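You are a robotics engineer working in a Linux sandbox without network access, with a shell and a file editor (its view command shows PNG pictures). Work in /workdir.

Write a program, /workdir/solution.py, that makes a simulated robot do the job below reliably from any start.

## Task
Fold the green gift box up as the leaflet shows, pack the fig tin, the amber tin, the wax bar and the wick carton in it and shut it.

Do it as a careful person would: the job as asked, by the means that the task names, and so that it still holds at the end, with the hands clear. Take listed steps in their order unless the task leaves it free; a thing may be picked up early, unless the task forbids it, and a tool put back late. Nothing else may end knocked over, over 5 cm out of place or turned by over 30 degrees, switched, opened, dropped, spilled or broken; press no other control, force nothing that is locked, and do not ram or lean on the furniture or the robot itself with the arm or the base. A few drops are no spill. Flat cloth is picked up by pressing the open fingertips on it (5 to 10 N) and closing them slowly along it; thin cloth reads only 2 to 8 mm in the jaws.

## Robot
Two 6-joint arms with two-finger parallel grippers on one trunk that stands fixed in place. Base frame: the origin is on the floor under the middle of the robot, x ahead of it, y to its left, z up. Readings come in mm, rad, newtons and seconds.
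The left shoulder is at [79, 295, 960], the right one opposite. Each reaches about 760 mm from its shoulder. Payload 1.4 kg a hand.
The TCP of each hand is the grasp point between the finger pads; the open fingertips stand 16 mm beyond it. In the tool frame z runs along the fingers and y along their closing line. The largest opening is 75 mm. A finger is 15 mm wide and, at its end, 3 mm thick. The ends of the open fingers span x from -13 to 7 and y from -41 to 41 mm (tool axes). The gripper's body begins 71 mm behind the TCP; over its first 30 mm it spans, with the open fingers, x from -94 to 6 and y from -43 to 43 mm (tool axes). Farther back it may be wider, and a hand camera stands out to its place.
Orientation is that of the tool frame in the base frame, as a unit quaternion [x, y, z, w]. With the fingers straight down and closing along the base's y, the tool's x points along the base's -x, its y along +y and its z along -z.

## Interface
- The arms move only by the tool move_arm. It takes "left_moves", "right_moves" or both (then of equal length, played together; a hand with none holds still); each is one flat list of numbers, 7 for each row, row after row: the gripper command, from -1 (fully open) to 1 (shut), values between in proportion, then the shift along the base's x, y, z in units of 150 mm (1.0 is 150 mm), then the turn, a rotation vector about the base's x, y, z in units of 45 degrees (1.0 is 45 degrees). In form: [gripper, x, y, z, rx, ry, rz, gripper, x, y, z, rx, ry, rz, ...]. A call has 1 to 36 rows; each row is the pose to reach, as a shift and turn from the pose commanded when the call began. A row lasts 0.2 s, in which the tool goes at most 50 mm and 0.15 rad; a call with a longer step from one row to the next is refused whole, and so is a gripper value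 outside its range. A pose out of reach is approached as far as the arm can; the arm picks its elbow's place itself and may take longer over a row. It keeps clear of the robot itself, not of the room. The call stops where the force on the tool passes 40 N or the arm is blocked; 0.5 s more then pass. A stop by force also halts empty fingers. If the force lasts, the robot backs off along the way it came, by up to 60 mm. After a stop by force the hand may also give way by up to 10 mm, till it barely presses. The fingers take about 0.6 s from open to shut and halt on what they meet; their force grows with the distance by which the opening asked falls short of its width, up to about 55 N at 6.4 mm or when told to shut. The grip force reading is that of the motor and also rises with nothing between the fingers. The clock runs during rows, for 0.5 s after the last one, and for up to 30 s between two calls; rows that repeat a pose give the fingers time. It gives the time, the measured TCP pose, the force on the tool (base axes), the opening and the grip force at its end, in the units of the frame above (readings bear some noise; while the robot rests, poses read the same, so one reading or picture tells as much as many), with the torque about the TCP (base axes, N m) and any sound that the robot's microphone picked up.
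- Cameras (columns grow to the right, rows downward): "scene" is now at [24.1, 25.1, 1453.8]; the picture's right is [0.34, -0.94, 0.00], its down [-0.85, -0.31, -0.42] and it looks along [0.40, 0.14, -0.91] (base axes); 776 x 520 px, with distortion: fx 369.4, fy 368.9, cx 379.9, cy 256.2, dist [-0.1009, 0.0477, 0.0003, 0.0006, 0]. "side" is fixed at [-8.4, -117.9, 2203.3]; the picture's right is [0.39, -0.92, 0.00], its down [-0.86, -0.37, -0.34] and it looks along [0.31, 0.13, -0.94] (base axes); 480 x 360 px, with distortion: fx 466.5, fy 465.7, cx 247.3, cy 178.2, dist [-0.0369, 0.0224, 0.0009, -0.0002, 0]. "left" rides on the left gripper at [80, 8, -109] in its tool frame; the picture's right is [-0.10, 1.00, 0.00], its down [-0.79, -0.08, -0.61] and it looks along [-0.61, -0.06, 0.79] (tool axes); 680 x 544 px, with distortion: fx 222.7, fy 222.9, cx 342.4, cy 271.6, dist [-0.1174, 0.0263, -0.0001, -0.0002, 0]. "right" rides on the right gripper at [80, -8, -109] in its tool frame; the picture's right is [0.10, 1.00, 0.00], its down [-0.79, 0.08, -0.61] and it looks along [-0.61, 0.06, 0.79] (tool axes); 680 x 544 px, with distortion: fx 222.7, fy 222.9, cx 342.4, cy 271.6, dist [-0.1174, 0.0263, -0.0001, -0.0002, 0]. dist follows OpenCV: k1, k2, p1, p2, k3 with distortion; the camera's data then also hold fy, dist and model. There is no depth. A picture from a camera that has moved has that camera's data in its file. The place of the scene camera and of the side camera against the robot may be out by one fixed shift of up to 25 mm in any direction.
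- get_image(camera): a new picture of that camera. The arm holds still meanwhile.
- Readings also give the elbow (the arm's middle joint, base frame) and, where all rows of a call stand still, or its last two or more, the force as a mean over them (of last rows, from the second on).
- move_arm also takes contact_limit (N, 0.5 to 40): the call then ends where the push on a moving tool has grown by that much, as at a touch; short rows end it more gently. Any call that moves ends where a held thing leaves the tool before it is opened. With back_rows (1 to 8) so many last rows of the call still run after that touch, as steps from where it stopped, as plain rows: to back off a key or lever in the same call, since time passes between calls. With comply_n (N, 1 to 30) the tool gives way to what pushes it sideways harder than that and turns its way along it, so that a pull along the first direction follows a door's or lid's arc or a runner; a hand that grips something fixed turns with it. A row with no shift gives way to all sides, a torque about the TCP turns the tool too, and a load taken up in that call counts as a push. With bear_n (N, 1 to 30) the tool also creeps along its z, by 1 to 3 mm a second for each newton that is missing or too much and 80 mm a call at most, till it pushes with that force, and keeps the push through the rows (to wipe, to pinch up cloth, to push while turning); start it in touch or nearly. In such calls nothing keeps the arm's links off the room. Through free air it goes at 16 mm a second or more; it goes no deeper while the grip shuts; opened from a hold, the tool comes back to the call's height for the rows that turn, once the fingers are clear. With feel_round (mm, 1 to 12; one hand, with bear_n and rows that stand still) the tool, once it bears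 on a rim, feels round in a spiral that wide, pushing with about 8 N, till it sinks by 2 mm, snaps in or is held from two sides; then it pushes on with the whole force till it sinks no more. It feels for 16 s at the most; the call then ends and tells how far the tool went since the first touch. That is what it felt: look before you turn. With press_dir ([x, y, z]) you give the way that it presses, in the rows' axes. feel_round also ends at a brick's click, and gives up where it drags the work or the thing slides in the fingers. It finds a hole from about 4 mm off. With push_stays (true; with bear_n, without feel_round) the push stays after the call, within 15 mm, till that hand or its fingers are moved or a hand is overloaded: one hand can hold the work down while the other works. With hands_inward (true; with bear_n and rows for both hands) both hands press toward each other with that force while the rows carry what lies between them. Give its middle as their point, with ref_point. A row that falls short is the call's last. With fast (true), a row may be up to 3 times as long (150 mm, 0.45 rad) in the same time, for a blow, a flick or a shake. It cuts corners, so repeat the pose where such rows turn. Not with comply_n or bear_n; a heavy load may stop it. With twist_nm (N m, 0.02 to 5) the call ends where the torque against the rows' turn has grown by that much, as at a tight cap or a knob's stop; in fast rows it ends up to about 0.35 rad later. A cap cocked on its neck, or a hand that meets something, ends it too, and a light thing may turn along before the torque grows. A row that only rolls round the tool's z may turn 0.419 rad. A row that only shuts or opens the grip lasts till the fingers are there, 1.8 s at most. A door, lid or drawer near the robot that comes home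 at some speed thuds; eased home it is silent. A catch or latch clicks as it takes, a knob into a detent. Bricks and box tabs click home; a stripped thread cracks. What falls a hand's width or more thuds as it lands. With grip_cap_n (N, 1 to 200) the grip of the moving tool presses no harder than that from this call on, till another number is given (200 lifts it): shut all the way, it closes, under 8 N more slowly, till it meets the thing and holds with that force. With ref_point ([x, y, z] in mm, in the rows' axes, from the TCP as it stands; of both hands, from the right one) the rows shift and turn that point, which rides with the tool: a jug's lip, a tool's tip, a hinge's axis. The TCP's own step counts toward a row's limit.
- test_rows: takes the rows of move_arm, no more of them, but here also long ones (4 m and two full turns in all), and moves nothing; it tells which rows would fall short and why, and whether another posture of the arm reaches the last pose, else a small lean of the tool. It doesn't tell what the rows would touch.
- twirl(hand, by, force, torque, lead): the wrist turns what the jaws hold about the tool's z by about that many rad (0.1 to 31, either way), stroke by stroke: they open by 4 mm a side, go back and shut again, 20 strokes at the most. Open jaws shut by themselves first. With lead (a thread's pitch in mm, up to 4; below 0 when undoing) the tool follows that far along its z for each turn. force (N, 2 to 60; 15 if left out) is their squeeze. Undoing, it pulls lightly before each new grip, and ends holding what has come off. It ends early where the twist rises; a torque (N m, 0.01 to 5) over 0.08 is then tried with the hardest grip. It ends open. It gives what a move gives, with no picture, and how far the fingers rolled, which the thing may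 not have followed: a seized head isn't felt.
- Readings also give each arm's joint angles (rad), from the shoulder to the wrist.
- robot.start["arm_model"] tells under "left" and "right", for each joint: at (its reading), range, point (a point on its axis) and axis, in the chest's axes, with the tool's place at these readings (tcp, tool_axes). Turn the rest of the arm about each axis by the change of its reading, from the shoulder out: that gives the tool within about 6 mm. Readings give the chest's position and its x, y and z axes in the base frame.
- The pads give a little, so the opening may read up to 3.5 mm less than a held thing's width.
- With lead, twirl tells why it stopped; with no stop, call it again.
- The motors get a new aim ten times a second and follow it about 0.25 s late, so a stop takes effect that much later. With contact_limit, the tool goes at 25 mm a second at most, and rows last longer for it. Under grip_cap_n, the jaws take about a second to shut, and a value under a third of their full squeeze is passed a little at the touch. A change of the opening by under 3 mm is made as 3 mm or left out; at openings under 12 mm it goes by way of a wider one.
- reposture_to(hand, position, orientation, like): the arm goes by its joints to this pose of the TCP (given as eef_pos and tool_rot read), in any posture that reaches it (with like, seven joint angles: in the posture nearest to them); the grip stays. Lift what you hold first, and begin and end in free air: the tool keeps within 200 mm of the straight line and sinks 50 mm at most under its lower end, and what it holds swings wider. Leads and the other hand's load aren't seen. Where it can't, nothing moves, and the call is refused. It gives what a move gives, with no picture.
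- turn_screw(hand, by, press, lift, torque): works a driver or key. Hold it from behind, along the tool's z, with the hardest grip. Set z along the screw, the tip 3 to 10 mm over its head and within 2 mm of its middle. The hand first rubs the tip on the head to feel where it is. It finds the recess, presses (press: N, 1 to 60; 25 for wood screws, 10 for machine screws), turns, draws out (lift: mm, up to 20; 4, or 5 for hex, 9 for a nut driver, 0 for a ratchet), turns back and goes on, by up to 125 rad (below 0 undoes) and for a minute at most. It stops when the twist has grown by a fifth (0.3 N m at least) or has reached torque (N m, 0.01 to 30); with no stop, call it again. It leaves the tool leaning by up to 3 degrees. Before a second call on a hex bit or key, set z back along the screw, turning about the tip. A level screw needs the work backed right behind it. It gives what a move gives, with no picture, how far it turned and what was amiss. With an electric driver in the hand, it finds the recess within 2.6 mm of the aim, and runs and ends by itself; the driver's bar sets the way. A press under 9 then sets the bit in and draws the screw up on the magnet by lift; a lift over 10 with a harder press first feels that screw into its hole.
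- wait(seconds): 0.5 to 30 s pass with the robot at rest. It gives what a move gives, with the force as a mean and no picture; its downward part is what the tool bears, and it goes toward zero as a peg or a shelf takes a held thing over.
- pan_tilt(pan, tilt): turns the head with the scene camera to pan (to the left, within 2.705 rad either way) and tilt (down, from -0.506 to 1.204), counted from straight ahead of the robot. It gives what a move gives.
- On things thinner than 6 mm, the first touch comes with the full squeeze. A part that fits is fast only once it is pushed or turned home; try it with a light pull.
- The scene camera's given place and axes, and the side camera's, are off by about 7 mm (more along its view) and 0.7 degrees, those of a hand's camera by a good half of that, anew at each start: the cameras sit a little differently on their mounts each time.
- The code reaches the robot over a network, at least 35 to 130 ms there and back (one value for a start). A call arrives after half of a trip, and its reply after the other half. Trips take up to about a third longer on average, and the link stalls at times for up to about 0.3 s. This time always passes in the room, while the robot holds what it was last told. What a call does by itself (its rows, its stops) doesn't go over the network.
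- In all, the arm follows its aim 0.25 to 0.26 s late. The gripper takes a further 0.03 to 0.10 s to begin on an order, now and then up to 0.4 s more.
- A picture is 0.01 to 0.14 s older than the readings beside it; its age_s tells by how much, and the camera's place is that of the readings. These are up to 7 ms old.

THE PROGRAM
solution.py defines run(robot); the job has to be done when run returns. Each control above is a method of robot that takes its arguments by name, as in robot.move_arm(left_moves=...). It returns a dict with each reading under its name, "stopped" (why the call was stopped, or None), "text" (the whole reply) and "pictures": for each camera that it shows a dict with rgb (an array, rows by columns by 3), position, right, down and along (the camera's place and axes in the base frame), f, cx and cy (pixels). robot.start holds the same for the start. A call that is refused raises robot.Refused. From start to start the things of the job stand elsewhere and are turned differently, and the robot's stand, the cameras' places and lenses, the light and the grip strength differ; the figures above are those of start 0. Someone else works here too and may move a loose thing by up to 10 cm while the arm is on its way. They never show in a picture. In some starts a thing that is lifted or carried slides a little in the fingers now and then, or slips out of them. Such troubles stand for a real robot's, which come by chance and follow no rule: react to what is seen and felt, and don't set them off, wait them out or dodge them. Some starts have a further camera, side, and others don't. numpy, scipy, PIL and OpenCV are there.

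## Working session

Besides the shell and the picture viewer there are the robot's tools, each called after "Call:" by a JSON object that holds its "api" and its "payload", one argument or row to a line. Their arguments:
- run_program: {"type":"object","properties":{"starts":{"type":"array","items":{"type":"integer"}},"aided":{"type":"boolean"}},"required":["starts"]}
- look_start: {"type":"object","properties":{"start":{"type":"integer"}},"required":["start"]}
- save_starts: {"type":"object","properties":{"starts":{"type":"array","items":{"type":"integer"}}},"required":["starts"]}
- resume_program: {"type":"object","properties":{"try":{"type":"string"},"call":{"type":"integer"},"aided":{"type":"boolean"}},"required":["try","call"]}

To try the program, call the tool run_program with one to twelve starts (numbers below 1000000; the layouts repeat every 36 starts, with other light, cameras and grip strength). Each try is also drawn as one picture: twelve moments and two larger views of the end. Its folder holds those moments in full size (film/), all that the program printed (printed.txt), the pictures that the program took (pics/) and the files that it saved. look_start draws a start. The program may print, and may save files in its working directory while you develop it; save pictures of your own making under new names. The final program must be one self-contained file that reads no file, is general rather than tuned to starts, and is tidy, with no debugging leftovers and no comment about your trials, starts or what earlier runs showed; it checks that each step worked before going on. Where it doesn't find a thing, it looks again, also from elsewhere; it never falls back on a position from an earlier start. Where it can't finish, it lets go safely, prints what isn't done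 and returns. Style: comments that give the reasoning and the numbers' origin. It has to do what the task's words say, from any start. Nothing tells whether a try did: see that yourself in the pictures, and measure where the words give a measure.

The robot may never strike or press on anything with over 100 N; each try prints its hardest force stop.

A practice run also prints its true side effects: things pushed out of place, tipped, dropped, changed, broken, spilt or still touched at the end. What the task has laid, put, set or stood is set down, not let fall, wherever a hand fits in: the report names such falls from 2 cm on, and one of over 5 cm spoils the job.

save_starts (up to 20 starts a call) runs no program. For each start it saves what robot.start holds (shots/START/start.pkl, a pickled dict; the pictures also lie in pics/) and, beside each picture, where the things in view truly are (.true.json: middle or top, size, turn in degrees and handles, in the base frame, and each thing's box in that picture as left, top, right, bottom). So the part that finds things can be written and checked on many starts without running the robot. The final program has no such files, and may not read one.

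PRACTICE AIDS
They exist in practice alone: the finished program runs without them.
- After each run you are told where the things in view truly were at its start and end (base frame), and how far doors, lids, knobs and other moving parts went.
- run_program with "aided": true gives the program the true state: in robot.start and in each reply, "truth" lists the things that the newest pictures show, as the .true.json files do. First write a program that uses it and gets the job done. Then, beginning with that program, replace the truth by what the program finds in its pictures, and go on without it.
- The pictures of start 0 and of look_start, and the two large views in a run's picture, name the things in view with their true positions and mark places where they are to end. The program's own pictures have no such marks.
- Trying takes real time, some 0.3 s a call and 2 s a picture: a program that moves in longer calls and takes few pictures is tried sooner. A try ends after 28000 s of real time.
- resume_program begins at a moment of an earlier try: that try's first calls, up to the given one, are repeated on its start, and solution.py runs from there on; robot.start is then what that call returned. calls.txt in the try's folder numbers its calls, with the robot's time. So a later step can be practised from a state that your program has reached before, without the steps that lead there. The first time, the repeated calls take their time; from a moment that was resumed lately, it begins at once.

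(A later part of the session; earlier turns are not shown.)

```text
truly, parts that move: slat thirty of the second blind turns from -45 (shut) to 35 (open) degrees: 0 at the start, 0 to 0 on the way, 0 at the end; slat twenty-nine of the second blind turns from -45 (shut) to 35 (open) degrees: 0 at the start, 0 to 0 on the way, 0 at the end; slat thirty-one of the second blind turns from -45 (shut) to 35 (open) degrees: 0 at the start, 0 to 0 on the way, 0 at the end; slat twenty-eight of the second blind turns from -45 (shut) to 35 (open) degrees: 0 at the start, 0 to 0 on the way, 0 at the end; slat thirty-two of the second blind turns from -45 (shut) to 35 (open) degrees: 0 at the start, 0 to 0 on the way, 0 at the end; slat twenty-seven of the second blind turns from -45 (shut) to 35 (open) degrees: 0 at the start, 0 to 0 on the way, 0 at the end; slat thirty-three of the second blind turns from -45 (shut) to 35 (open) degrees: 0 at the start, 0 to 0 on the way, 0 at the end; slat twenty-six of the second blind turns from -45 (shut) to 35 (open) degrees: 0 at the start, 0 to 0 on the way, 0 at the end
fold the left side: the left side lies too flat for a finger to get under it
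fold the left side: the left side lies too flat for a finger to get under it
fold the left side: the left side lies too flat for a finger to get under it
crease the right wing: stopped in row 3 (right hand): the force on the tool passed its limit at 41 N (the readings are from after the stop); the commanded pose is now the measured one
pack the amber tin: the box is not as expected
pack the amber tin: the right hand falls short: joint 6 at its end (1 is at the shoulder)

start 38: the program ran to its end; ended at 711 s after 383 calls; force stops 0; side effects: none; picture: runs/121_start38/film.png
truly, at the start (base frame, mm): green gift box middle [454.0, -44.0, 741.0], turned -71.0 degrees; fig tin middle [352.0, -303.0, 749.0], turned -64.0 degrees; green gift box inside top [456.0, -43.0, 742.0], turned -71.0 degrees; amber tin middle [723.0, -170.0, 749.0], turned -81.0 degrees; wax bar middle [444.0, 307.0, 749.0], turned 156.0 degrees; wick carton middle [388.0, 174.0, 749.0], turned -46.0 degrees; green gift box right front ear middle [404.0, -179.0, 741.0], turned to -0.0 degrees (shut 90.0, open 0.0); green gift box inner wall middle [319.0, -91.0, 741.0], turned to -0.0 degrees (shut 90.0, open 0.0); green gift box wall top middle [344.0, -83.0, 741.0], turned to -0.0 degrees (shut 90.0, open 0.0); green gift box front wall middle [369.0, -74.0, 741.0], turned to -0.0 degrees (shut 90.0, open 0.0); green gift box right side middle [491.0, -148.0, 741.0], turned to -0.0 degrees (shut 90.0, open 0.0); green gift box left front ear middle [331.0, 30.0, 741.0], turned to -0.0 degrees (shut 90.0, open 0.0); green gift box right back ear middle [575.0, -119.0, 741.0], turned to 0.0 degrees (shut 90.0, open 0.0); green gift box left side middle [418.0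, 60.0, 741.0], turned to -0.0 degrees (shut 90.0, open 0.0); green gift box back wall middle [539.0, -14.0, 741.0], turned to -0.0 degrees (shut 90.0, open 0.0); green gift box left back ear middle [502.0, 90.0, 741.0], turned to 0.0 degrees (shut 90.0, open 0.0)
truly, at the end (base frame, mm): green gift box middle [364.0, 14.0, 741.0], turned -178.0 degrees; fig tin middle [321.0, 38.0, 752.0], turned 27.0 degrees; green gift box inside top [364.0, 12.0, 742.0], turned -178.0 degrees; amber tin middle [322.0, -18.0, 752.0], turned 14.0 degrees; wax bar middle [413.0, 14.0, 751.0], turned 92.0 degrees; wick carton middle [370.0, 13.0, 751.0], turned -88.0 degrees; green gift box wall top middle [362.0, 77.0, 790.0], turned to 87.3 degrees (shut 90.0, open 0.0); green gift box front wall middle [362.0, 79.0, 766.0], turned to 89.4 degrees (shut 90.0, open 0.0); green gift box inner wall middle [363.0, 73.0, 766.0], turned to 91.9 degrees (shut 90.0, open 0.0); green gift box lid flap middle [363.0, 70.0, 764.0], turned to 86.2 degrees (shut 90.0, open 0.0); green gift box left front ear middle [420.0, 78.0, 766.0], turned to 89.6 degrees (shut 90.0, open 0.0); green gift box right front ear middle [305.0, 75.0, 766.0], turned to 89.6 degrees (shut 90.0, open 0.0); green gift box back wall middle [366.0, -52.0, 766.0], turned to 89.0 degrees (shut 90.0, open 0.0); green gift box right back ear middle [306.0, -50.0, 765.0], turned to 91.9 degrees (shut 90.0, open 0.0); green gift box left back ear middle [426.0, -48.0, 766.0], turned to 89.5 degrees (shut 90.0, open 0.0); green gift box lid middle [364.0, 8.0, 787.0], turned to 93.8 degrees (shut 90.0, open 0.0)
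truly, parts that move: green gift box right front ear turns from 90 (shut) to 0 (open) degrees: -0 at the start, -25.6 to 168 on the way, 89.6 at the end; green gift box inner wall turns from 90 (shut) to 0 (open) degrees: -0 at the start, -0 to 108.3 on the way, 91.9 at the end; green gift box wall top turns from 90 (shut) to 0 (open) degrees: -0 at the start, -0 to 99.7 on the way, 87.3 at the end; green gift box front wall turns from 90 (shut) to 0 (open) degrees: -0 at the start, -0.4 to 90.5 on the way, 89.4 at the end; green gift box right side turns from 90 (shut) to 0 (open) degrees: -0 at the start, -0 to 146.8 on the way, 89.6 at the end; green gift box left front ear turns from 90 (shut) to 0 (open) degrees: -0 at the start, -74.1 to 172 on the way, 89.6 at the end; green gift box right back ear turns from 90 (shut) to 0 (open) degrees: 0 at the start, -25.5 to 171.3 on the way, 91.9 at the end; green gift box left side turns from 90 (shut) to 0 (open) degrees: -0 at the start, -0 to 160.6 on the way, 89.5 at the end

start 42: the program ran to its end; ended at 726 s after 381 calls; force stops 0; side effects: none; picture: runs/121_start42/film.png
truly, at the start (base frame, mm): green gift box middle [452.0, 56.0, 741.0], turned -96.0 degrees; fig tin middle [293.0, -135.0, 749.0], turned -91.0 degrees; green gift box inside top [453.0, 56.0, 742.0], turned -96.0 degrees; amber tin middle [443.0, -251.0, 749.0], turned -137.0 degrees; wax bar middle [427.0, 353.0, 749.0], turned -59.0 degrees; wick carton middle [289.0, 281.0, 749.0], turned 99.0 degrees; green gift box right front ear middle [349.0, -44.0, 741.0], turned to -0.0 degrees (shut 90.0, open 0.0); green gift box right side middle [440.0, -54.0, 741.0], turned to -0.0 degrees (shut 90.0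, open 0.0); green gift box wall top middle [335.0, 68.0, 741.0], turned to -0.0 degrees (shut 90.0, open 0.0); green gift box front wall middle [362.0, 66.0, 741.0], turned to -0.0 degrees (shut 90.0, open 0.0); green gift box inner wall middle [309.0, 71.0, 741.0], turned to -0.0 degrees (shut 90.0, open 0.0); green gift box left front ear middle [372.0, 176.0, 741.0], turned to -0.0 degrees (shut 90.0, open 0.0); green gift box right back ear middle [529.0, -63.0, 741.0], turned to 0.0 degrees (shut 90.0, open 0.0); green gift box left side middle [463.0, 166.0, 741.0], turned to -0.0 degrees (shut 90.0, open 0.0); green gift box back wall middle [541.0, 47.0, 741.0], turned to -0.0 degrees (shut 90.0, open 0.0); green gift box right lid wing middle [619.0, -62.0, 741.0], turned to 0.0 degrees (shut 90.0, open 0.0)
truly, at the end (base frame, mm): green gift box middle [319.0, 46.0, 741.0], turned -171.0 degrees; fig tin middle [274.0, 64.0, 752.0], turned -146.0 degrees; green gift box inside top [320.0, 45.0, 742.0], turned -171.0 degrees; amber tin middle [283.0, 7.0, 752.0], turned -113.0 degrees; wax bar middle [367.0, 54.0, 751.0], turned -80.0 degrees; wick carton middle [325.0, 47.0, 751.0], turned 99.0 degrees; green gift box wall top middle [310.0, 109.0, 790.0], turned to 89.2 degrees (shut 90.0, open 0.0); green gift box left front ear middle [366.0, 117.0, 766.0], turned to 89.6 degrees (shut 90.0, open 0.0); green gift box front wall middle [309.0, 112.0, 766.0], turned to 89.4 degrees (shut 90.0, open 0.0); green gift box inner wall middle [310.0, 105.0, 766.0], turned to 89.9 degrees (shut 90.0, open 0.0); green gift box lid flap middle [311.0, 102.0, 765.0], turned to 85.4 degrees (shut 90.0, open 0.0); green gift box right front ear middle [253.0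, 100.0, 765.0], turned to 89.6 degrees (shut 90.0, open 0.0); green gift box left side middle [405.0, 60.0, 766.0], turned to 89.6 degrees (shut 90.0, open 0.0); green gift box lid middle [320.0, 40.0, 788.0], turned to 94.4 degrees (shut 90.0, open 0.0); green gift box left lid wing middle [400.0, 55.0, 769.0], turned to 95.2 degrees (shut 90.0, open 0.0); green gift box back wall middle [330.0, -19.0, 766.0], turned to 87.6 degrees (shut 90.0, open 0.0)
truly, parts that move: green gift box right front ear turns from 90 (shut) to 0 (open) degrees: -0 at the start, -73.2 to 172 on the way, 89.6 at the end; green gift box right side turns from 90 (shut) to 0 (open) degrees: -0 at the start, -0 to 160.3 on the way, 90.4 at the end; green gift box wall top turns from 90 (shut) to 0 (open) degrees: -0 at the start, -0 to 100 on the way, 89.2 at the end; green gift box front wall turns from 90 (shut) to 0 (open) degrees: -0 at the start, -0 to 90.6 on the way, 89.4 at the end; green gift box inner wall turns from 90 (shut) to 0 (open) degrees: -0 at the start, -0 to 100.4 on the way, 89.9 at the end; green gift box left front ear turns from 90 (shut) to 0 (open) degrees: -0 at the start, -36.6 to 171.7 on the way, 89.6 at the end; green gift box right back ear turns from 90 (shut) to 0 (open) degrees: 0 at the start, -73.1 to 171.3 on the way, 90 at the end; green gift box left side turns from 90 (shut) to 0 (open) degrees: -0 at the start, -0 to 150.7 on the way, 89.6 at the end

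start 43: the program ran to its end; ended at 797 s after 414 calls; force stops 0; side effects: none; picture: runs/121_start43/film.png
truly, at the start (base frame, mm): green gift box middle [319.0, 57.0, 741.0], turned -84.0 degrees; fig tin middle [292.0, -195.0, 749.0], turned 154.0 degrees; green gift box inside top [321.0, 57.0, 742.0], turned -84.0 degrees; amber tin middle [441.0, -216.0, 749.0], turned 28.0 degrees; wax bar middle [503.0, 298.0, 749.0], turned 22.0 degrees; wick carton middle [368.0, 387.0, 749.0], turned 40.0 degrees; green gift box right side middle [330.0, -53.0, 741.0], turned to 0.0 degrees (shut 90.0, open 0.0); green gift box left side middle [308.0, 167.0, 741.0], turned to 0.0 degrees (shut 90.0, open 0.0); green gift box left back ear middle [397.0, 176.0, 741.0], turned to 0.0 degrees (shut 90.0, open 0.0); green gift box right front ear middle [238.0, -62.0, 741.0], turned to -0.0 degrees (shut 90.0, open 0.0); green gift box right back ear middle [419.0, -44.0, 741.0], turned to 0.0 degrees (shut 90.0, open 0.0); green gift box left front ear middle [217.0, 158.0, 741.0], turned to -0.0 degrees (shut 90.0, open 0.0); green gift box back wall middle [409.0, 66.0, 741.0], turned to -0.0 degrees (shut 90.0, open 0.0); green gift box left lid wing middle [487.0, 174.0, 741.0], turned to 0.0 degrees (shut 90.0, open 0.0); green gift box front wall middle [230.0, 48.0, 741.0], turned to -0.0 degrees (shut 90.0, open 0.0); green gift box wall top middle [203.0, 46.0, 741.0], turned to -0.0 degrees (shut 90.0, open 0.0)
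truly, at the end (base frame, mm): green gift box middle [349.0, 33.0, 741.0], turned -170.0 degrees; fig tin middle [303.0, 50.0, 752.0], turned -35.0 degrees; green gift box inside top [350.0, 31.0, 742.0], turned -170.0 degrees; amber tin middle [313.0, -6.0, 752.0], turned 52.0 degrees; wax bar middle [396.0, 40.0, 751.0], turned -80.0 degrees; wick carton middle [354.0, 32.0, 751.0], turned -81.0 degrees; green gift box wall top middle [339.0, 95.0, 790.0], turned to 90.4 degrees (shut 90.0, open 0.0); green gift box front wall middle [338.0, 98.0, 766.0], turned to 89.4 degrees (shut 90.0, open 0.0); green gift box left front ear middle [395.0, 104.0, 765.0], turned to 89.6 degrees (shut 90.0, open 0.0); green gift box inner wall middle [339.0, 92.0, 766.0], turned to 88.8 degrees (shut 90.0, open 0.0); green gift box lid flap middle [340.0, 88.0, 766.0], turned to 85.5 degrees (shut 90.0, open 0.0); green gift box right front ear middle [282.0, 85.0, 766.0], turned to 89.6 degrees (shut 90.0, open 0.0); green gift box back wall middle [360.0, -33.0, 766.0], turned to 87.6 degrees (shut 90.0, open 0.0); green gift box right back ear middle [301.0, -39.0, 766.0], turned to 89.9 degrees (shut 90.0, open 0.0); green gift box left back ear middle [419.0, -19.0, 765.0], turned to 90.0 degrees (shut 90.0, open 0.0); green gift box lid middle [350.0, 27.0, 788.0], turned to 94.3 degrees (shut 90.0, open 0.0)
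truly, parts that move: green gift box right side turns from 90 (shut) to 0 (open) degrees: 0 at the start, 0 to 160 on the way, 89.6 at the end; green gift box left side turns from 90 (shut) to 0 (open) degrees: 0 at the start, 0 to 161.7 on the way, 90 at the end; green gift box left back ear turns from 90 (shut) to 0 (open) degrees: 0 at the start, -78.1 to 172 on the way, 90 at the end; green gift box right front ear turns from 90 (shut) to 0 (open) degrees: -0 at the start, -71.6 to 169.2 on the way, 89.6 at the end; green gift box right back ear turns from 90 (shut) to 0 (open) degrees: 0 at the start, -71.6 to 170.7 on the way, 89.9 at the end; green gift box left front ear turns from 90 (shut) to 0 (open) degrees: -0 at the start, -77.9 to 172 on the way, 89.6 at the end; green gift box back wall turns from 90 (shut) to 0 (open) degrees: -0 at the start, -0.1 to 90.6 on the way, 87.6 at the end; green gift box left lid wing turns from 90 (shut) to 0 (open) degrees: 0 at the start, 0 to 172 on the way, 95.7 at the end
put the fig tin aside: stopped in row 12 (right hand): the held thing left the tool; the commanded pose is now the measured one
pack the wick carton: stopped in row 13 (left hand): the held thing left the tool; the commanded pose is now the measured one

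start 45: the program ran to its end; ended at 846 s after 440 calls; force stops 0; side effects: none; picture: runs/121_start45/film.png
truly, at the start (base frame, mm): green gift box middle [320.0, -16.0, 741.0], turned -79.0 degrees; fig tin middle [387.0, -310.0, 749.0], turned 8.0 degrees; green gift box inside top [322.0, -16.0, 742.0], turned -79.0 degrees; amber tin middle [301.0, -214.0, 749.0], turned -139.0 degrees; wax bar middle [429.0, 226.0, 749.0], turned -132.0 degrees; wick carton middle [262.0, 250.0, 749.0], turned -155.0 degrees; green gift box left side middle [300.0, 93.0, 741.0], turned to -0.0 degrees (shut 90.0, open 0.0); green gift box right side middle [341.0, -125.0, 741.0], turned to 0.0 degrees (shut 90.0, open 0.0); green gift box left back ear middle [388.0, 109.0, 741.0], turned to 0.0 degrees (shut 90.0, open 0.0); green gift box right back ear middle [428.0, -108.0, 741.0], turned to 0.0 degrees (shut 90.0, open 0.0); green gift box right front ear middle [250.0, -142.0, 741.0], turned to -0.0 degrees (shut 90.0, open 0.0); green gift box left front ear middle [209.0, 75.0, 741.0], turned to -0.0 degrees (shut 90.0, open 0.0); green gift box back wall middle [409.0, 0.0, 741.0], turned to -0.0 degrees (shut 90.0, open 0.0); green gift box left lid wing middle [477.0, 116.0, 741.0], turned to 0.0 degrees (shut 90.0, open 0.0); green gift box front wall middle [232.0, -33.0, 741.0], turned to -0.0 degrees (shut 90.0, open 0.0); green gift box right lid wing middle [514.0, -82.0, 741.0], turned to 0.0 degrees (shut 90.0, open 0.0)
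truly, at the end (base frame, mm): green gift box middle [358.0, 8.0, 741.0], turned 179.0 degrees; fig tin middle [316.0, 36.0, 752.0], turned -48.0 degrees; green gift box inside top [358.0, 7.0, 742.0], turned 179.0 degrees; amber tin middle [316.0, -23.0, 752.0], turned 111.0 degrees; wax bar middle [409.0, 6.0, 751.0], turned 87.0 degrees; wick carton middle [365.0, 9.0, 751.0], turned 90.0 degrees; green gift box wall top middle [359.0, 72.0, 790.0], turned to 87.3 degrees (shut 90.0, open 0.0); green gift box front wall middle [359.0, 74.0, 766.0], turned to 89.4 degrees (shut 90.0, open 0.0); green gift box inner wall middle [359.0, 68.0, 766.0], turned to 91.8 degrees (shut 90.0, open 0.0); green gift box left front ear middle [416.0, 71.0, 766.0], turned to 89.6 degrees (shut 90.0, open 0.0); green gift box lid flap middle [359.0, 64.0, 765.0], turned to 85.2 degrees (shut 90.0, open 0.0); green gift box right front ear middle [302.0, 72.0, 765.0], turned to 89.6 degrees (shut 90.0, open 0.0); green gift box back wall middle [357.0, -58.0, 766.0], turned to 87.7 degrees (shut 90.0, open 0.0); green gift box left back ear middle [417.0, -55.0, 765.0], turned to 91.2 degrees (shut 90.0, open 0.0); green gift box right back ear middle [298.0, -53.0, 765.0], turned to 90.1 degrees (shut 90.0, open 0.0); green gift box lid middle [358.0, 2.0, 787.0], turned to 94.5 degrees (shut 90.0, open 0.0)
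truly, parts that move: green gift box left side turns from 90 (shut) to 0 (open) degrees: -0 at the start, -0 to 160.4 on the way, 89.6 at the end; green gift box right side turns from 90 (shut) to 0 (open) degrees: 0 at the start, 0 to 160 on the way, 90.1 at the end; green gift box left back ear turns from 90 (shut) to 0 (open) degrees: 0 at the start, -73.5 to 172 on the way, 91.2 at the end; green gift box right back ear turns from 90 (shut) to 0 (open) degrees: 0 at the start, -72.2 to 172 on the way, 90.1 at the end; green gift box right front ear turns from 90 (shut) to 0 (open) degrees: -0 at the start, -72.2 to 172 on the way, 89.6 at the end; green gift box left front ear turns from 90 (shut) to 0 (open) degrees: -0 at the start, -73.5 to 172 on the way, 89.6 at the end; green gift box back wall turns from 90 (shut) to 0 (open) degrees: -0 at the start, -0.8 to 90.6 on the way, 87.7 at the end; green gift box left lid wing turns from 90 (shut) to 0 (open) degrees: 0 at the start, 0 to 172 on the way, 96.1 at the end
fold the left side: the left side lies too flat for a finger to get under it

start 46: the program ran to its end; ended at 783 s after 417 calls; force stops 0; side effects: none; picture: runs/121_start46/film.png
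truly, at the start (base frame, mm): green gift box middle [457.0, 57.0, 741.0], turned -80.0 degrees; fig tin middle [488.0, -224.0, 749.0], turned 65.0 degrees; green gift box inside top [459.0, 58.0, 742.0], turned -80.0 degrees; amber tin middle [647.0, -113.0, 749.0], turned 134.0 degrees; wax bar middle [417.0, 335.0, 749.0], turned -176.0 degrees; wick carton middle [320.0, 345.0, 749.0], turned -124.0 degrees; green gift box left front ear middle [347.0, 149.0, 741.0], turned to -0.0 degrees (shut 90.0, open 0.0); green gift box left side middle [437.0, 166.0, 741.0], turned to -0.0 degrees (shut 90.0, open 0.0); green gift box left back ear middle [525.0, 182.0, 741.0], turned to 0.0 degrees (shut 90.0, open 0.0); kettle switch middle [557.0, -687.0, 838.0], turned to 0.0 degrees (shut 0.0, open 14.0); green gift box front wall middle [369.0, 41.0, 741.0], turned to -0.0 degrees (shut 90.0, open 0.0); green gift box wall top middle [342.0, 36.0, 741.0], turned to -0.0 degrees (shut 90.0, open 0.0); green gift box inner wall middle [316.0, 31.0, 741.0], turned to -0.0 degrees (shut 90.0, open 0.0); kettle lid middle [655.0, -635.0, 1015.0], turned to -0.0 degrees (shut 0.0, open 82.0); green gift box left lid wing middle [615.0, 189.0, 741.0], turned to 0.0 degrees (shut 90.0, open 0.0); green gift box back wall middle [546.0, 74.0, 741.0], turned to -0.0 degrees (shut 90.0, open 0.0)
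truly, at the end (base frame, mm): green gift box middle [323.0, 105.0, 741.0], turned -175.0 degrees; fig tin middle [280.0, 124.0, 752.0], turned 87.0 degrees; green gift box inside top [323.0, 104.0, 742.0], turned -175.0 degrees; amber tin middle [284.0, 67.0, 752.0], turned -168.0 degrees; wax bar middle [372.0, 108.0, 751.0], turned 95.0 degrees; wick carton middle [329.0, 109.0, 751.0], turned 96.0 degrees; green gift box wall top middle [317.0, 168.0, 790.0], turned to 87.9 degrees (shut 90.0, open 0.0); green gift box left front ear middle [374.0, 173.0, 766.0], turned to 89.6 degrees (shut 90.0, open 0.0); green gift box front wall middle [317.0, 171.0, 766.0], turned to 89.4 degrees (shut 90.0, open 0.0); green gift box inner wall middle [317.0, 164.0, 766.0], turned to 91.2 degrees (shut 90.0, open 0.0); green gift box lid flap middle [318.0, 161.0, 766.0], turned to 85.7 degrees (shut 90.0, open 0.0); green gift box lid middle [324.0, 99.0, 788.0], turned to 94.0 degrees (shut 90.0, open 0.0); green gift box left lid wing middle [404.0, 109.0, 770.0], turned to 95.2 degrees (shut 90.0, open 0.0); green gift box left side middle [409.0, 113.0, 766.0], turned to 89.6 degrees (shut 90.0, open 0.0); green gift box right front ear middle [260.0, 162.0, 766.0], turned to 89.6 degrees (shut 90.0, open 0.0); green gift box left back ear middle [388.0, 48.0, 766.0], turned to 90.1 degrees (shut 90.0, open 0.0)
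truly, parts that move: green gift box left front ear turns from 90 (shut) to 0 (open) degrees: -0 at the start, -62.1 to 170.7 on the way, 89.6 at the end; green gift box left side turns from 90 (shut) to 0 (open) degrees: -0 at the start, -0 to 157.7 on the way, 89.6 at the end; green gift box left back ear turns from 90 (shut) to 0 (open) degrees: 0 at the start, -62.1 to 171 on the way, 90.1 at the end; kettle switch turns from 0 (shut) to 14 (open) degrees: 0 at the start, 0 to 0 on the way, 0 at the end; green gift box front wall turns from 90 (shut) to 0 (open) degrees: -0 at the start, -0.1 to 90.6 on the way, 89.4 at the end; green gift box wall top turns from 90 (shut) to 0 (open) degrees: -0 at the start, -0 to 100.8 on the way, 87.9 at the end; green gift box inner wall turns from 90 (shut) to 0 (open) degrees: -0 at the start, -0 to 100.7 on the way, 91.2 at the end; kettle lid turns from 0 (shut) to 82 (open) degrees: -0 at the start, -0 to -0 on the way, -0 at the end

start 47: the program ran to its end; ended at 790 s after 417 calls; force stops 0; side effects: none; picture: runs/121_start47/film.png
truly, at the start (base frame, mm): green gift box middle [379.0, 68.0, 741.0], turned -102.0 degrees; fig tin middle [268.0, -127.0, 749.0], turned 0.0 degrees; green gift box inside top [380.0, 67.0, 742.0], turned -102.0 degrees; amber tin middle [564.0, -144.0, 749.0], turned 18.0 degrees; wax bar middle [339.0, 470.0, 749.0], turned 93.0 degrees; wick carton middle [288.0, 317.0, 749.0], turned 162.0 degrees; green gift box right front ear middle [265.0, -20.0, 741.0], turned to -0.0 degrees (shut 90.0, open 0.0); green gift box right side middle [355.0, -41.0, 741.0], turned to -0.0 degrees (shut 90.0, open 0.0); green gift box front wall middle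 [291.0, 87.0, 741.0], turned to -0.0 degrees (shut 90.0, open 0.0); green gift box wall top middle [265.0, 93.0, 741.0], turned to -0.0 degrees (shut 90.0, open 0.0); green gift box inner wall middle [239.0, 99.0, 741.0], turned to -0.0 degrees (shut 90.0, open 0.0); green gift box left front ear middle [313.0, 195.0, 741.0], turned to -0.0 degrees (shut 90.0, open 0.0); green gift box right back ear middle [442.0, -60.0, 741.0], turned to 0.0 degrees (shut 90.0, open 0.0); green gift box left side middle [403.0, 176.0, 741.0], turned to -0.0 degrees (shut 90.0, open 0.0); green gift box back wall middle [467.0, 48.0, 741.0], turned to -0.0 degrees (shut 90.0, open 0.0); green gift box left back ear middle [490.0, 156.0, 741.0], turned to 0.0 degrees (shut 90.0, open 0.0)
truly, at the end (base frame, mm): green gift box middle [323.0, 97.0, 741.0], turned -173.0 degrees; fig tin middle [278.0, 118.0, 752.0], turned -118.0 degrees; green gift box inside top [323.0, 96.0, 742.0], turned -173.0 degrees; amber tin middle [284.0, 61.0, 752.0], turned 33.0 degrees; wax bar middle [371.0, 105.0, 751.0], turned -85.0 degrees; wick carton middle [329.0, 100.0, 751.0], turned 97.0 degrees; green gift box wall top middle [316.0, 160.0, 790.0], turned to 87.2 degrees (shut 90.0, open 0.0); green gift box left front ear middle [372.0, 166.0, 766.0], turned to 89.6 degrees (shut 90.0, open 0.0); green gift box front wall middle [315.0, 162.0, 766.0], turned to 89.4 degrees (shut 90.0, open 0.0); green gift box inner wall middle [316.0, 156.0, 766.0], turned to 91.9 degrees (shut 90.0, open 0.0); green gift box lid flap middle [316.0, 152.0, 768.0], turned to 86.5 degrees (shut 90.0, open 0.0); green gift box left lid wing middle [403.0, 103.0, 771.0], turned to 95.6 degrees (shut 90.0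, open 0.0); green gift box left side middle [409.0, 107.0, 766.0], turned to 89.6 degrees (shut 90.0, open 0.0); green gift box lid middle [324.0, 91.0, 789.0], turned to 93.3 degrees (shut 90.0, open 0.0); green gift box right front ear middle [259.0, 153.0, 766.0], turned to 89.6 degrees (shut 90.0, open 0.0); green gift box left back ear middle [389.0, 42.0, 766.0], turned to 90.3 degrees (shut 90.0, open 0.0)
truly, parts that move: green gift box right front ear turns from 90 (shut) to 0 (open) degrees: -0 at the start, -73.8 to 172 on the way, 89.6 at the end; green gift box right side turns from 90 (shut) to 0 (open) degrees: -0 at the start, -0 to 160.5 on the way, 89.6 at the end; green gift box front wall turns from 90 (shut) to 0 (open) degrees: -0 at the start, -0 to 90.6 on the way, 89.4 at the end; green gift box wall top turns from 90 (shut) to 0 (open) degrees: -0 at the start, -0 to 100.3 on the way, 87.2 at the end; green gift box inner wall turns from 90 (shut) to 0 (open) degrees: -0 at the start, -0 to 109.5 on the way, 91.9 at the end; green gift box left front ear turns from 90 (shut) to 0 (open) degrees: -0 at the start, -61.1 to 171 on the way, 89.6 at the end; green gift box right back ear turns from 90 (shut) to 0 (open) degrees: 0 at the start, -73.8 to 172 on the way, 90.4 at the end; green gift box left side turns from 90 (shut) to 0 (open) degrees: -0 at the start, -0 to 157.3 on the way, 89.6 at the end
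put the amber tin aside: stopped in row 7 (right hand): the held thing left the tool; the commanded pose is now the measured one
put the amber tin aside: the amber tin is not where it was
```

```bash
cd /workdir && ./R 121 300; ls runs | grep -E "start1$"; grep -E "^(TRY|  =>|BLOCKED|PLAN|END)" runs/121_start37/log.txt | cut -c1-200
```

```text
== runs/121_start36 END OK
TRY fold the right side 1 call 59; TRY pack the wax bar 1 call 356; 
FINAL iw=91 wt=88 fw=89 rw=93 bw=88 lw=95 l=94 f=86 [-25 -43 11] [32 -43 11] [-10 49 10] [-4 6 10] calls 419 1667s
== runs/121_start37 END Unfinished the amber tin is not to be seen
BLOCKED the left side lies too flat for a finger to get under it; TRY fold the left side 1 call 103; BLOCKED the left side lies too flat for a finger to get under it; TRY fold the left side 2 call 113; BLOCKED the left side lies too flat for a finger to get under it; TRY fold the left side 3 call 12
FINAL rw=96 f=55 l=-1 bw=19 fw=89 wt=87 iw=92 lw=84 [-46 -183 24] [121 -178 54] [-464 71 748] [-349 -30 748] calls 465 1750s
== runs/121_start38 END OK
TRY pack the amber tin 1 call 307; 
FINAL iw=92 wt=87 fw=89 bw=89 lw=95 l=94 f=86 rw=93 [-25 -42 11] [31 -43 11] [2 49 10] [1 6 10] calls 383 1469s
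== runs/121_start42 END OK
FINAL wt=89 fw=89 iw=90 bw=88 rw=95 lw=95 l=94 f=85 [-25 -42 11] [33 -42 11] [-0 49 10] [-0 6 10] calls 381 1514s
== runs/121_start43 END OK
BLOCKED stopped in row 12 (right hand): the held thing left the tool; ; TRY put the fig tin aside 1 call 133; TRY pack the fig tin 1 call 316; BLOCKED stopped in row 13 (left hand): the held thing left the tool; t; TRY pack the wick carton 1 call 363; 
FINAL bw=88 lw=96 fw=89 wt=90 rw=94 iw=89 l=94 f=86 [-25 -42 11] [32 -42 11] [1 48 10] [2 5 10] calls 414 1617s
== runs/121_start44 END OK
FINAL iw=89 wt=90 fw=89 bw=88 rw=94 lw=95 l=95 f=85 [-24 -43 11] [34 -42 11] [2 48 10] [1 5 10] calls 419 1644s
== runs/121_start45 END OK
BLOCKED the left side lies too flat for a finger to get under it; TRY fold the left side 1 call 72; TRY pack the amber tin 1 call 351; TRY pack the wick carton 1 call 389; 
FINAL bw=88 lw=96 fw=89 rw=93 wt=87 iw=92 l=94 f=85 [-27 -42 11] [32 -41 11] [1 51 10] [-1 7 10] calls 440 1724s
== runs/121_start46 END OK
TRY pack the amber tin 1 call 339; 
FINAL fw=89 wt=88 iw=91 lw=95 bw=88 l=94 f=86 rw=89 [-23 -41 11] [34 -42 11] [1 49 10] [-3 6 10] calls 417 1597s
== runs/121_start47 END OK
BLOCKED stopped in row 7 (right hand): the held thing left the tool; t; BLOCKED the amber tin is not where it was; TRY put the amber tin aside 1 call 137; 
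FINAL fw=89 wt=87 iw=92 bw=88 rw=94 lw=96 l=93 f=86 [-26 -42 11] [31 -43 11] [-2 49 10] [-2 6 10] calls 417 1601s
== runs/121_start51 END OK
TRY pack the wax bar 1 call 341; 
FINAL fw=89 wt=88 iw=92 bw=88 lw=94 l=95 f=85 rw=93 [-27 -42 11] [32 -43 11] [1 49 10] [1 7 10] calls 404 1562s
== runs/121_start68 END OK
BLOCKED stopped in row 6 (right hand): the held thing left the tool; t; TRY put the amber tin aside 1 call 56; BLOCKED the right hand falls short: the arm would meet the robot's bod; TRY crease the right wing 1 call 327; 
FINAL fw=89 wt=88 iw=92 bw=88 rw=95 lw=95 l=94 f=86 [-26 -40 11] [32 -42 11] [-2 49 10] [-4 7 10] calls 430 1684s
== runs/121_start69 END OK
BLOCKED the wick carton is not where it was; TRY pack the wick carton 1 call 425; 
FINAL fw=89 wt=88 iw=91 bw=88 lw=96 l=94 rw=94 f=85 [-24 -42 11] [34 -42 11] [-1 49 10] [-2 7 10] calls 478 1852s
103_start1
109_start1
PLAN [340 -312] [724 260 -2] right [505 137 -179] [420   0   0] [420   0   0] [430   0   6] [420   0   0] [430   0  -6] [430  80 -82] [430  80 -82] [ 370    0 -122] [350   0 -48] [370   0 -88] [350  4
TRY fold the right side 0 call 22
  => fold the right side True | rbe=-5 rs=84 rfe=-5
TRY put the fig tin aside 0 call 47
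  => put the fig tin aside True | rbe=-5 rs=84 rfe=-5
TRY put the amber tin aside 0 call 58
  => put the amber tin aside True | rbe=-5 rs=84 rfe=-5
TRY fold the left side 0 call 69
BLOCKED the left side lies too flat for a finger to get under it
  => fold the left side False | rbe=-5 rs=84 rfe=-5
TRY fold the left side 1 call 103
BLOCKED the left side lies too flat for a finger to get under it
  => fold the left side False | rbe=-5 rs=84 rfe=-5
TRY fold the left side 2 call 113
BLOCKED the left side lies too flat for a finger to get under it
  => fold the left side False | rbe=-5 rs=84 rfe=-5
TRY fold the left side 3 call 123
  => fold the left side True | rbe=-5 rs=84 rfe=-5 ls=88 lbe=-35 lfe=-35
TRY fold the left front ear 0 call 148
  => fold the left front ear True | rbe=-5 rs=84 rfe=-5 ls=82 lbe=-35 lfe=92
TRY fold the left back ear 0 call 156
  => fold the left back ear True | rbe=-5 rs=84 rfe=-5 ls=76 lbe=90 lfe=92
TRY fold the right front ear 0 call 172
  => fold the right front ear True | rbe=-5 rs=68 rfe=93 ls=89 lbe=90 lfe=92
TRY fold the right back ear 0 call 188
  => fold the right back ear True | rbe=92 rs=73 rfe=92 ls=89 lbe=90 lfe=92
TRY turn the box 0 call 204
  => turn the box True | rbe=92 rs=73 rfe=92 ls=89 lbe=90 lfe=92
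TRY fold and lock the front wall 0 call 212
  => fold and lock the front wall True | rbe=92 rs=92 rfe=90 fw=89 wt=90 iw=90 ls=89 lbe=90 lfe=90
TRY fold the back wall 0 call 281
  => fold the back wall True | rbe=92 l=11 rs=92 bw=32 rfe=90 fw=90 wt=90 iw=91 ls=89 lbe=89 lfe=90
TRY fold the left wing 0 call 297
  => fold the left wing True | rbe=92 rs=92 bw=32 rfe=90 fw=90 wt=90 iw=91 ls=89 lbe=89 lw=58 lfe=90
TRY fold the right wing 0 call 309
  => fold the right wing True | rw=58 rbe=92 rs=92 bw=32 rfe=90 fw=90 wt=90 iw=91 ls=89 lbe=89 lw=58 lfe=90
TRY fold the flap 0 call 321
  => fold the flap True | rw=58 rbe=92 f=55 rs=92 bw=32 rfe=90 fw=90 wt=90 iw=91 ls=89 lbe=89 lw=58 lfe=90
TRY crease the left wing 0 call 333
  => crease the left wing True | rw=58 rbe=92 f=55 rs=92 bw=19 rfe=90 fw=89 wt=89 iw=90 ls=89 lbe=89 lw=96 lfe=90
TRY crease the right wing 0 call 351
BLOCKED stopped in row 3 (right hand): the force on the tool passed its limit at 41 N (the readings are from after the stop); the commanded pose is now the measured one
  => crease the right wing False | rw=63 rbe=92 f=55 rs=92 bw=19 rfe=90 fw=89 wt=88 iw=91 ls=89 lbe=89 lw=96 lfe=90
TRY crease the right wing 1 call 372
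  => crease the right wing True | rw=96 rbe=92 f=55 rs=92 bw=19 rfe=90 fw=89 wt=87 iw=92 ls=89 lbe=89 lw=96 lfe=90
TRY slide the box into reach 0 call 394
  => slide the box into reach True | rw=96 rbe=92 f=55 rs=92 bw=19 rfe=90 fw=89 wt=87 iw=92 ls=89 lbe=89 lw=96 lfe=90
TRY pack the fig tin 0 call 394
  => pack the fig tin True | rw=96 rbe=92 f=55 rs=91 bw=19 rfe=90 fw=89 wt=87 iw=92 ls=89 lbe=89 lw=84 lfe=90
TRY pack the amber tin 0 call 406
BLOCKED the box is not as expected
  => pack the amber tin False | rw=96 rbe=92 f=55 rs=91 bw=19 rfe=90 fw=89 wt=87 iw=92 ls=89 lbe=89 lw=84 lfe=90
TRY pack the amber tin 1 call 425
BLOCKED the right hand falls short: joint 6 at its end (1 is at the shoulder)
END Unfinished the amber tin is not to be seen
```

View /workdir/runs/121_start37/film.png

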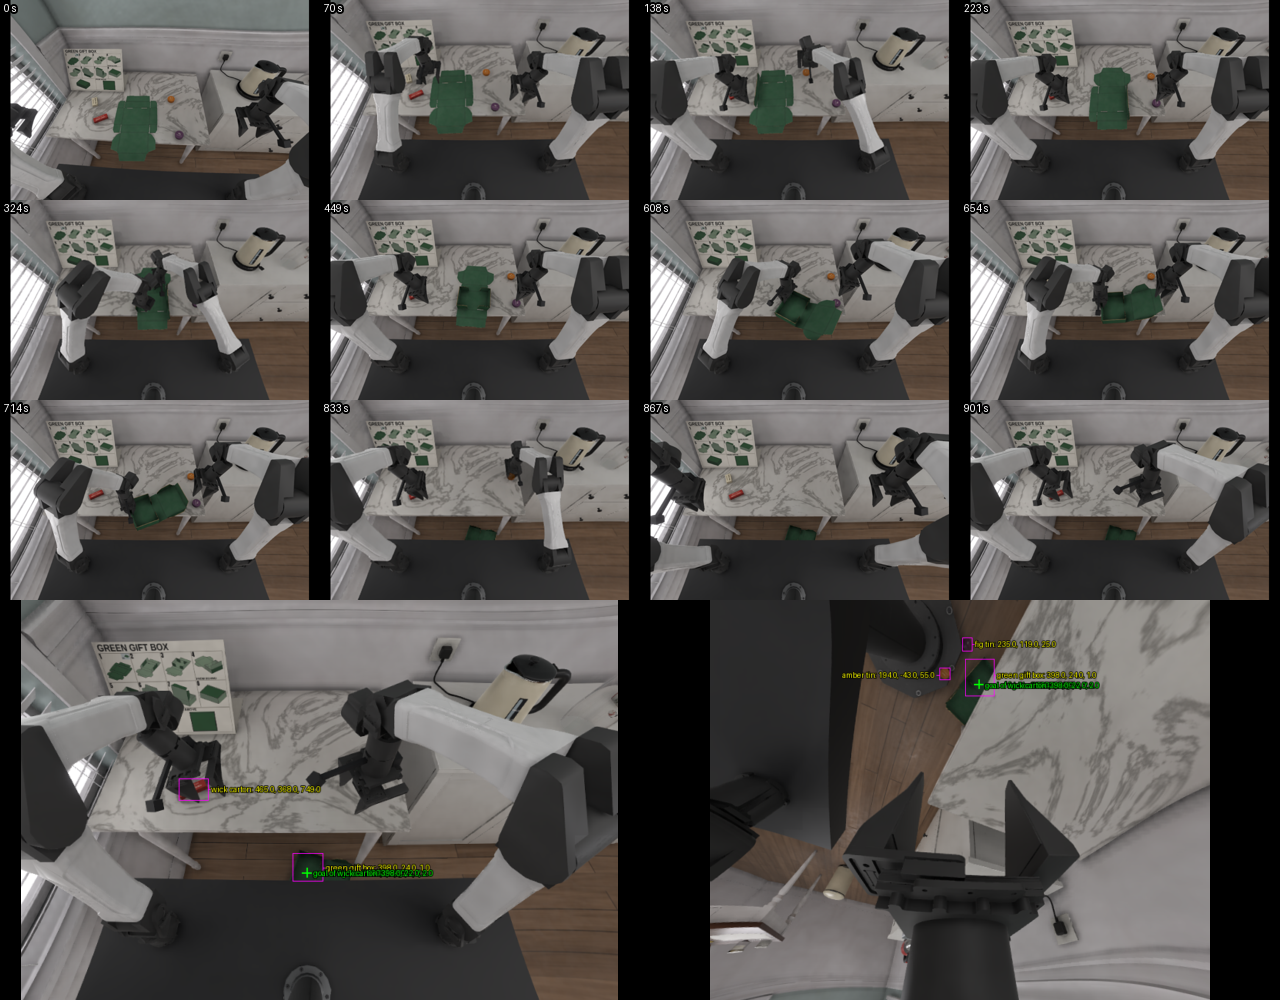

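```bash
cd /workdir && grep PLAN runs/121_start37/log.txt runs/109_start1/log.txt; grep -E "^(END|FINAL)" runs/109_start1/log.txt; awk '/TRY crease the right wing 0/,/=> crease the right wing False/' runs/121_start37/log.txt | cut -c1-170 | head -40; awk '/TRY pack the fig tin 0/,/END/' runs/121_start37/log.txt | cut -c1-150 | head -60; grep -h PLAN runs/1{14,15,20,21}_*/log.txt | awk '{print $2}' | sort | uniq -c | tr '\n' ' '
```

```text
runs/121_start37/log.txt:PLAN [340 -312] [724 260 -2] right [505 137 -179] [420   0   0] [420   0   0] [430   0   6] [420   0   0] [430   0  -6] [430  80 -82] [430  80 -82] [ 370    0 -122] [350   0 -48] [370   0 -88] [350  40 -70] [350  60 -70] [350  60 -70] [360  60 -70]
runs/109_start1/log.txt:PLAN [340 -316] [724 252 -2] ('right', ('left', 180, 15), ('left', 180, 0, 160)) [512 133 -179]1.0 [410 20 0]1.0 [430 60 -88]0.5 [370 0 -122]1.0 [350 0 -48]1.0 [370 0 -88]1.0 [380 40 -80]-0.6
END OK
FINAL lw=96 lbe=91 f=85 l=95 bw=88 rw=98 ls=90 rbe=91 rs=90 rfe=90 fw=89 wt=88 iw=92 lfe=90 [-30 -42 11] [32 -44 11] [-2 49 10] [0 7 10] calls 451 1383s
TRY crease the right wing 0 call 351
 . 352  r [251 -79 162] is [250 -82 160] F [0 3 1] w56.0 g0  
 . 353  l [-62 0 80] is [-63 0 79] F [-1 -1 1] w36.2 g0  
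   look 354 l  134/169 [1 1 0] box [351 39] -71 off [6 -9 0] -2.0  
 . 355  l [-62 0 22] is [-62 2 22] F [-0 0 1] w36.2 g0  
 . 356  l [-62 0 22] is [-62 0 22] F [-0 -0 2] w7.0 g57  iw=92
 . 357  l [-62 -0 22] is [-60 1 21] F [4 2 -1] w7.0 g57  BOX[343 65 741 -69 0]
   look 358 s  311/319  box [349 58] -70 off [6 -7 0] -1.5  
 . 359  l [-63 -0 22] is [-61 0 21] F [-0 0 -1] w24.3 g0  wt=88
 . 360  l [-106 -0 80] is [-105 1 80] F [2 1 -0] w24.3 g0  
 . 361  l [-154 65 161] is [-156 63 158] F [-0 -4 -1] w24.3 g0  
 . 362  r [171 -73 112] is [170 -76 108] F [-1 4 1] w74.9 g0  
   look 363 r  197/214 [0 -1 -0] box [349 58] -70 off [6 -7 0] -1.3 rw=57(58) 
 . 364  r [188 -73 6] is [188 -76 4] F [-1 -1 1] w74.9 g0  BOX[344 62 762 -69 18]
 . 365  r [188 -73 3] is [188 -80 0] F [0 -4 22] w74.9 g0  
 . 366  r [188 -67 7] is [188 -73 5] F [-1 -2 20] w64.3 g0  rw=71
 . 367  r [188 -62 13] is [189 -67 12] F [-0 -4 18] w60.8 g0  rw=85
 . 368  r [188 -56 16] is [189 -60 14] F [-1 -4 14] w49.6 g0  rw=104
    STOP 369 row 3 (right hand): the force on the tool passed its limit 
 . 369  r [188 -49 13] is [187 -56 15] F [-0 0 5] w36.5 g0 ['stops so far: 1, the hardest at 41 N', 'stopped in row 3 (right hand): the force on the tool passed its limit
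BLOCKED stopped in row 3 (right hand): the force on the tool passed its limit at 41 N (the readings are from after the stop); the commanded pose is now the measured one
LIMIT right 0.01
 . 370  r [187 -56 15] is [183 -57 25] F [0 -13 9] w73.3 g0 ['stops so far: 1, the hardest at 41 N'] rw=64 BOX[352 65 762 -68 19]
LIMIT right -0.01
 . 371  r [270 -86 159] is [271 -85 153] F [0 4 1] w74.6 g0 ['stops so far: 1, the hardest at 41 N'] BOX[357 57 741 -79 0]
   look 372 s  348/375  box [361 51] -80 off [4 -6 0] -1.3 l=-2(-0) rw=63(63) 
  => crease the right wing False | rw=63 rbe=92 f=55 rs=92 bw=19 rfe=90 fw=89 wt=88 iw=91 ls=89 lbe=89 lw=96 lfe=90
TRY pack the fig tin 0 call 394
 . 395  r [320 -57 55] is [321 -56 50] F [0 0 0] w71.4 g0 ['stops so far: 1, the hardest at 41 N'] 
   sight 396 fig tin 0.94 [396 -263 17] off [-13 -7] z 749.0 tilt 0
 . 397  r [321 -62 12] is [323 -62 6] F [-1 -0 1] w71.4 g0 ['stops so far: 1, the hardest at 41 N'] 
 . 398  r [321 -62 3] is [323 -61 -0] F [-0 -0 6] w71.4 g0 ['stops so far: 1, the hardest at 41 N'] 
 . 399  r [321 -62 3] is [322 -60 -0] F [-1 0 3] w48.3 g16 ['stops so far: 1, the hardest at 41 N'] 
 . 400  r [-28 -40 115] is [-25 -38 108] F [2 -3 -2] w48.3 g16 ['stops so far: 1, the hardest at 41 N'] 
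   look 401 r  119/165 [2 -0 -2] box [350 60] -71 off [7 -7 -0] -1.9  
 . 402  r [-26 -40 14] is [-23 -38 8] F [-1 1 1] w48.3 g16 ['stops so far: 1, the hardest at 41 N'] 
 . 403  r [-26 -40 3] is [-23 -39 3] F [-1 -1 4] w48.3 g16 ['stops so far: 1, the hardest at 41 N'] BOX[342 67 745 -68 16]
 . 404  r [-26 -40 4] is [-22 -41 3] F [-0 -0 2] w54.1 g0 ['stops so far: 1, the hardest at 41 N'] BOX[324 73 735 -66 47]
 . 405  r [-26 -40 70] is [-20 -43 61] F [-1 1 -1] w54.1 g0 ['stops so far: 1, the hardest at 41 N'] lw=84 BOX[291 71 701 -41 47]
   sight 406 fig tin 0.00 
  => pack the fig tin True | rw=96 rbe=92 f=55 rs=91 bw=19 rfe=90 fw=89 wt=87 iw=92 ls=89 lbe=89 lw=84 lfe=90
TRY pack the amber tin 0 call 406
    SOUND 407 heard: thud
 . 407  r [387 133 55] is [389 134 49] F [-1 -4 1] w72.3 g0 ['heard: thud', 'stops so far: 1, the hardest at 41 N'] BOX[398 24 1 -106 0]
   sight 408 amber tin 0.96 [599 -266 164] off [43 -58] z 749.0 tilt 0
 . 409  r [389 129 12] is [392 132 11] F [-1 0 2] w72.3 g0 ['stops so far: 1, the hardest at 41 N'] 
 . 410  r [389 129 3] is [391 130 -1] F [-0 0 2] w72.3 g0 ['stops so far: 1, the hardest at 41 N'] 
 . 411  r [389 129 3] is [391 130 -1] F [-2 -5 2] w48.3 g14 ['stops so far: 1, the hardest at 41 N'] 
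 . 412  r [28 -40 70] is [29 -40 63] F [-2 2 -1] w48.3 g14 ['stops so far: 1, the hardest at 41 N'] 
   look 413 r RAISED 0/139 [0 0 0] box [350 60] -71 off [-48 36 740] 35.1  
BLOCKED the box is not as expected
 . 414  r [389 129 124] is [390 130 118] F [-2 -12 -2] w48.3 g14 ['stops so far: 1, the hardest at 41 N'] 
 . 415  r [389 129 14] is [390 129 8] F [0 -0 1] w48.3 g14 ['stops so far: 1, the hardest at 41 N'] 
 . 416  r [389 129 3] is [391 130 -1] F [0 0 2] w48.3 g14 ['stops so far: 1, the hardest at 41 N'] 
 . 417  r [389 129 4] is [394 130 -0] F [-0 1 2] w64.3 g0 ['stops so far: 1, the hardest at 41 N'] 
 . 418  r [389 129 70] is [394 128 60] F [-0 -1 -2] w64.3 g0 ['stops so far: 1, the hardest at 41 N'] 
 . 419  r [394 129 60] is [395 129 52] F [-0 3 1] w74.9 g0 ['stops so far: 1, the hardest at 41 N'] 
 . 420  r [272 -85 164] is [274 -82 159] F [-0 2 -0] w74.9 g0 ['stops so far: 1, the hardest at 41 N'] 
   look 421 s RAISED 0/256  box [350 60] -71 off [-48 36 740] 35.1  
   look 424 s NONE   box [216 -56] 88 off [-182 -80 740] -166.0  
   sight 425 amber tin 0.93 [598 -265 170] off [176 60] z 749.0 tilt 0
  => pack the amber tin False | rw=96 rbe=92 f=55 rs=91 bw=19 rfe=90 fw=89 wt=87 iw=92 ls=89 lbe=89 lw=84 lfe=90
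TRY pack the amber tin 1 call 425
 . 426  r [-196 -389 55] is [-196 -389 57] F [-1 -0 2] w72.0 g0 ['stops so far: 1, the hardest at 41 N'] 
   sight 427 amber tin 0.96 [598 -263 1] off [176 62] z 749.0 tilt 0
 . 428  r [-194 -389 12] is [-193 -389 14] F [-1 2 2] w72.0 g0 ['stops so far: 1, the hardest at 41 N'] 
 . 429  r [-194 -389 3] is [-193 -389 5] F [0 -0 2] w72.0 g0 ['stops so far: 1, the hardest at 41 N'] 
 . 430  r [-194 -389 3] is [-194 -387 0] F [-1 2 1] w48.3 g14 ['stops so far: 1, the hardest at 41 N'] 
LIMIT right -0.55
 . 431  r [28 -40 70] is [-11 -100 67] F [2 -3 -1] w48.3 g14 ['right SHORT: row 23 (row 23: joint 6 at its end (1 is at the shoulder); short by 18.0 m
BLOCKED the right hand falls short: joint 6 at its end (1 is at the shoulder)
LIMIT right -0.07
 . 432  r [-194 -389 124] is [-11 -100 67] F [1 -2 -1] w48.3 g15 ['right SHORT: row 1 (row 1: joint 6 at its end (1 is at the shoulder); short by 8.0 
LIMIT right -0.07
    SOUND 433 heard: thud, thud
 . 433  r [-11 -100 67] is [-13 -99 66] F [1 -0 -1] w74.9 g0 ['right SHORT: row 1 (row 1: joint 6 at its end (1 is at the shoulder); short by 5.0 mm a
LIMIT right -0.07
 . 434  r [-163 -148 164] is [-13 -100 66] F [0 -1 -1] w74.9 g0 ['right SHORT: row 1 (row 1: joint 6 at its end (1 is at the shoulder); short by 5.0 m
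   look 436 s NONE   box [216 -56] 88 off [-182 -80 740] -166.0  
   look 439 s NONE   box [216 -52] 88 off [-182 -76 740] -166.0  
   sight 440 amber tin 0.00 
   sight 441 amber tin 0.00 
   sight 442 amber tin 0.00 
   sight 445 amber tin 0.00 
   sight 446 amber tin 0.00 
   sight 447 amber tin 0.00 
 . 448  l [315 -73 190] is [315 -72 188] F [1 -1 2] w74.9 g0 ['stops so far: 1, the hardest at 41 N'] 
      3 [148       1 [152       1 [164       1 [168       2 [176       2 [180       3 [184       2 [188       1 [192       3 [196       6 [200       1 [204       2 [208       1 [216       1 [232       3 [236       1 [268       1 [272       3 [276       1 [288       1 [340 
```

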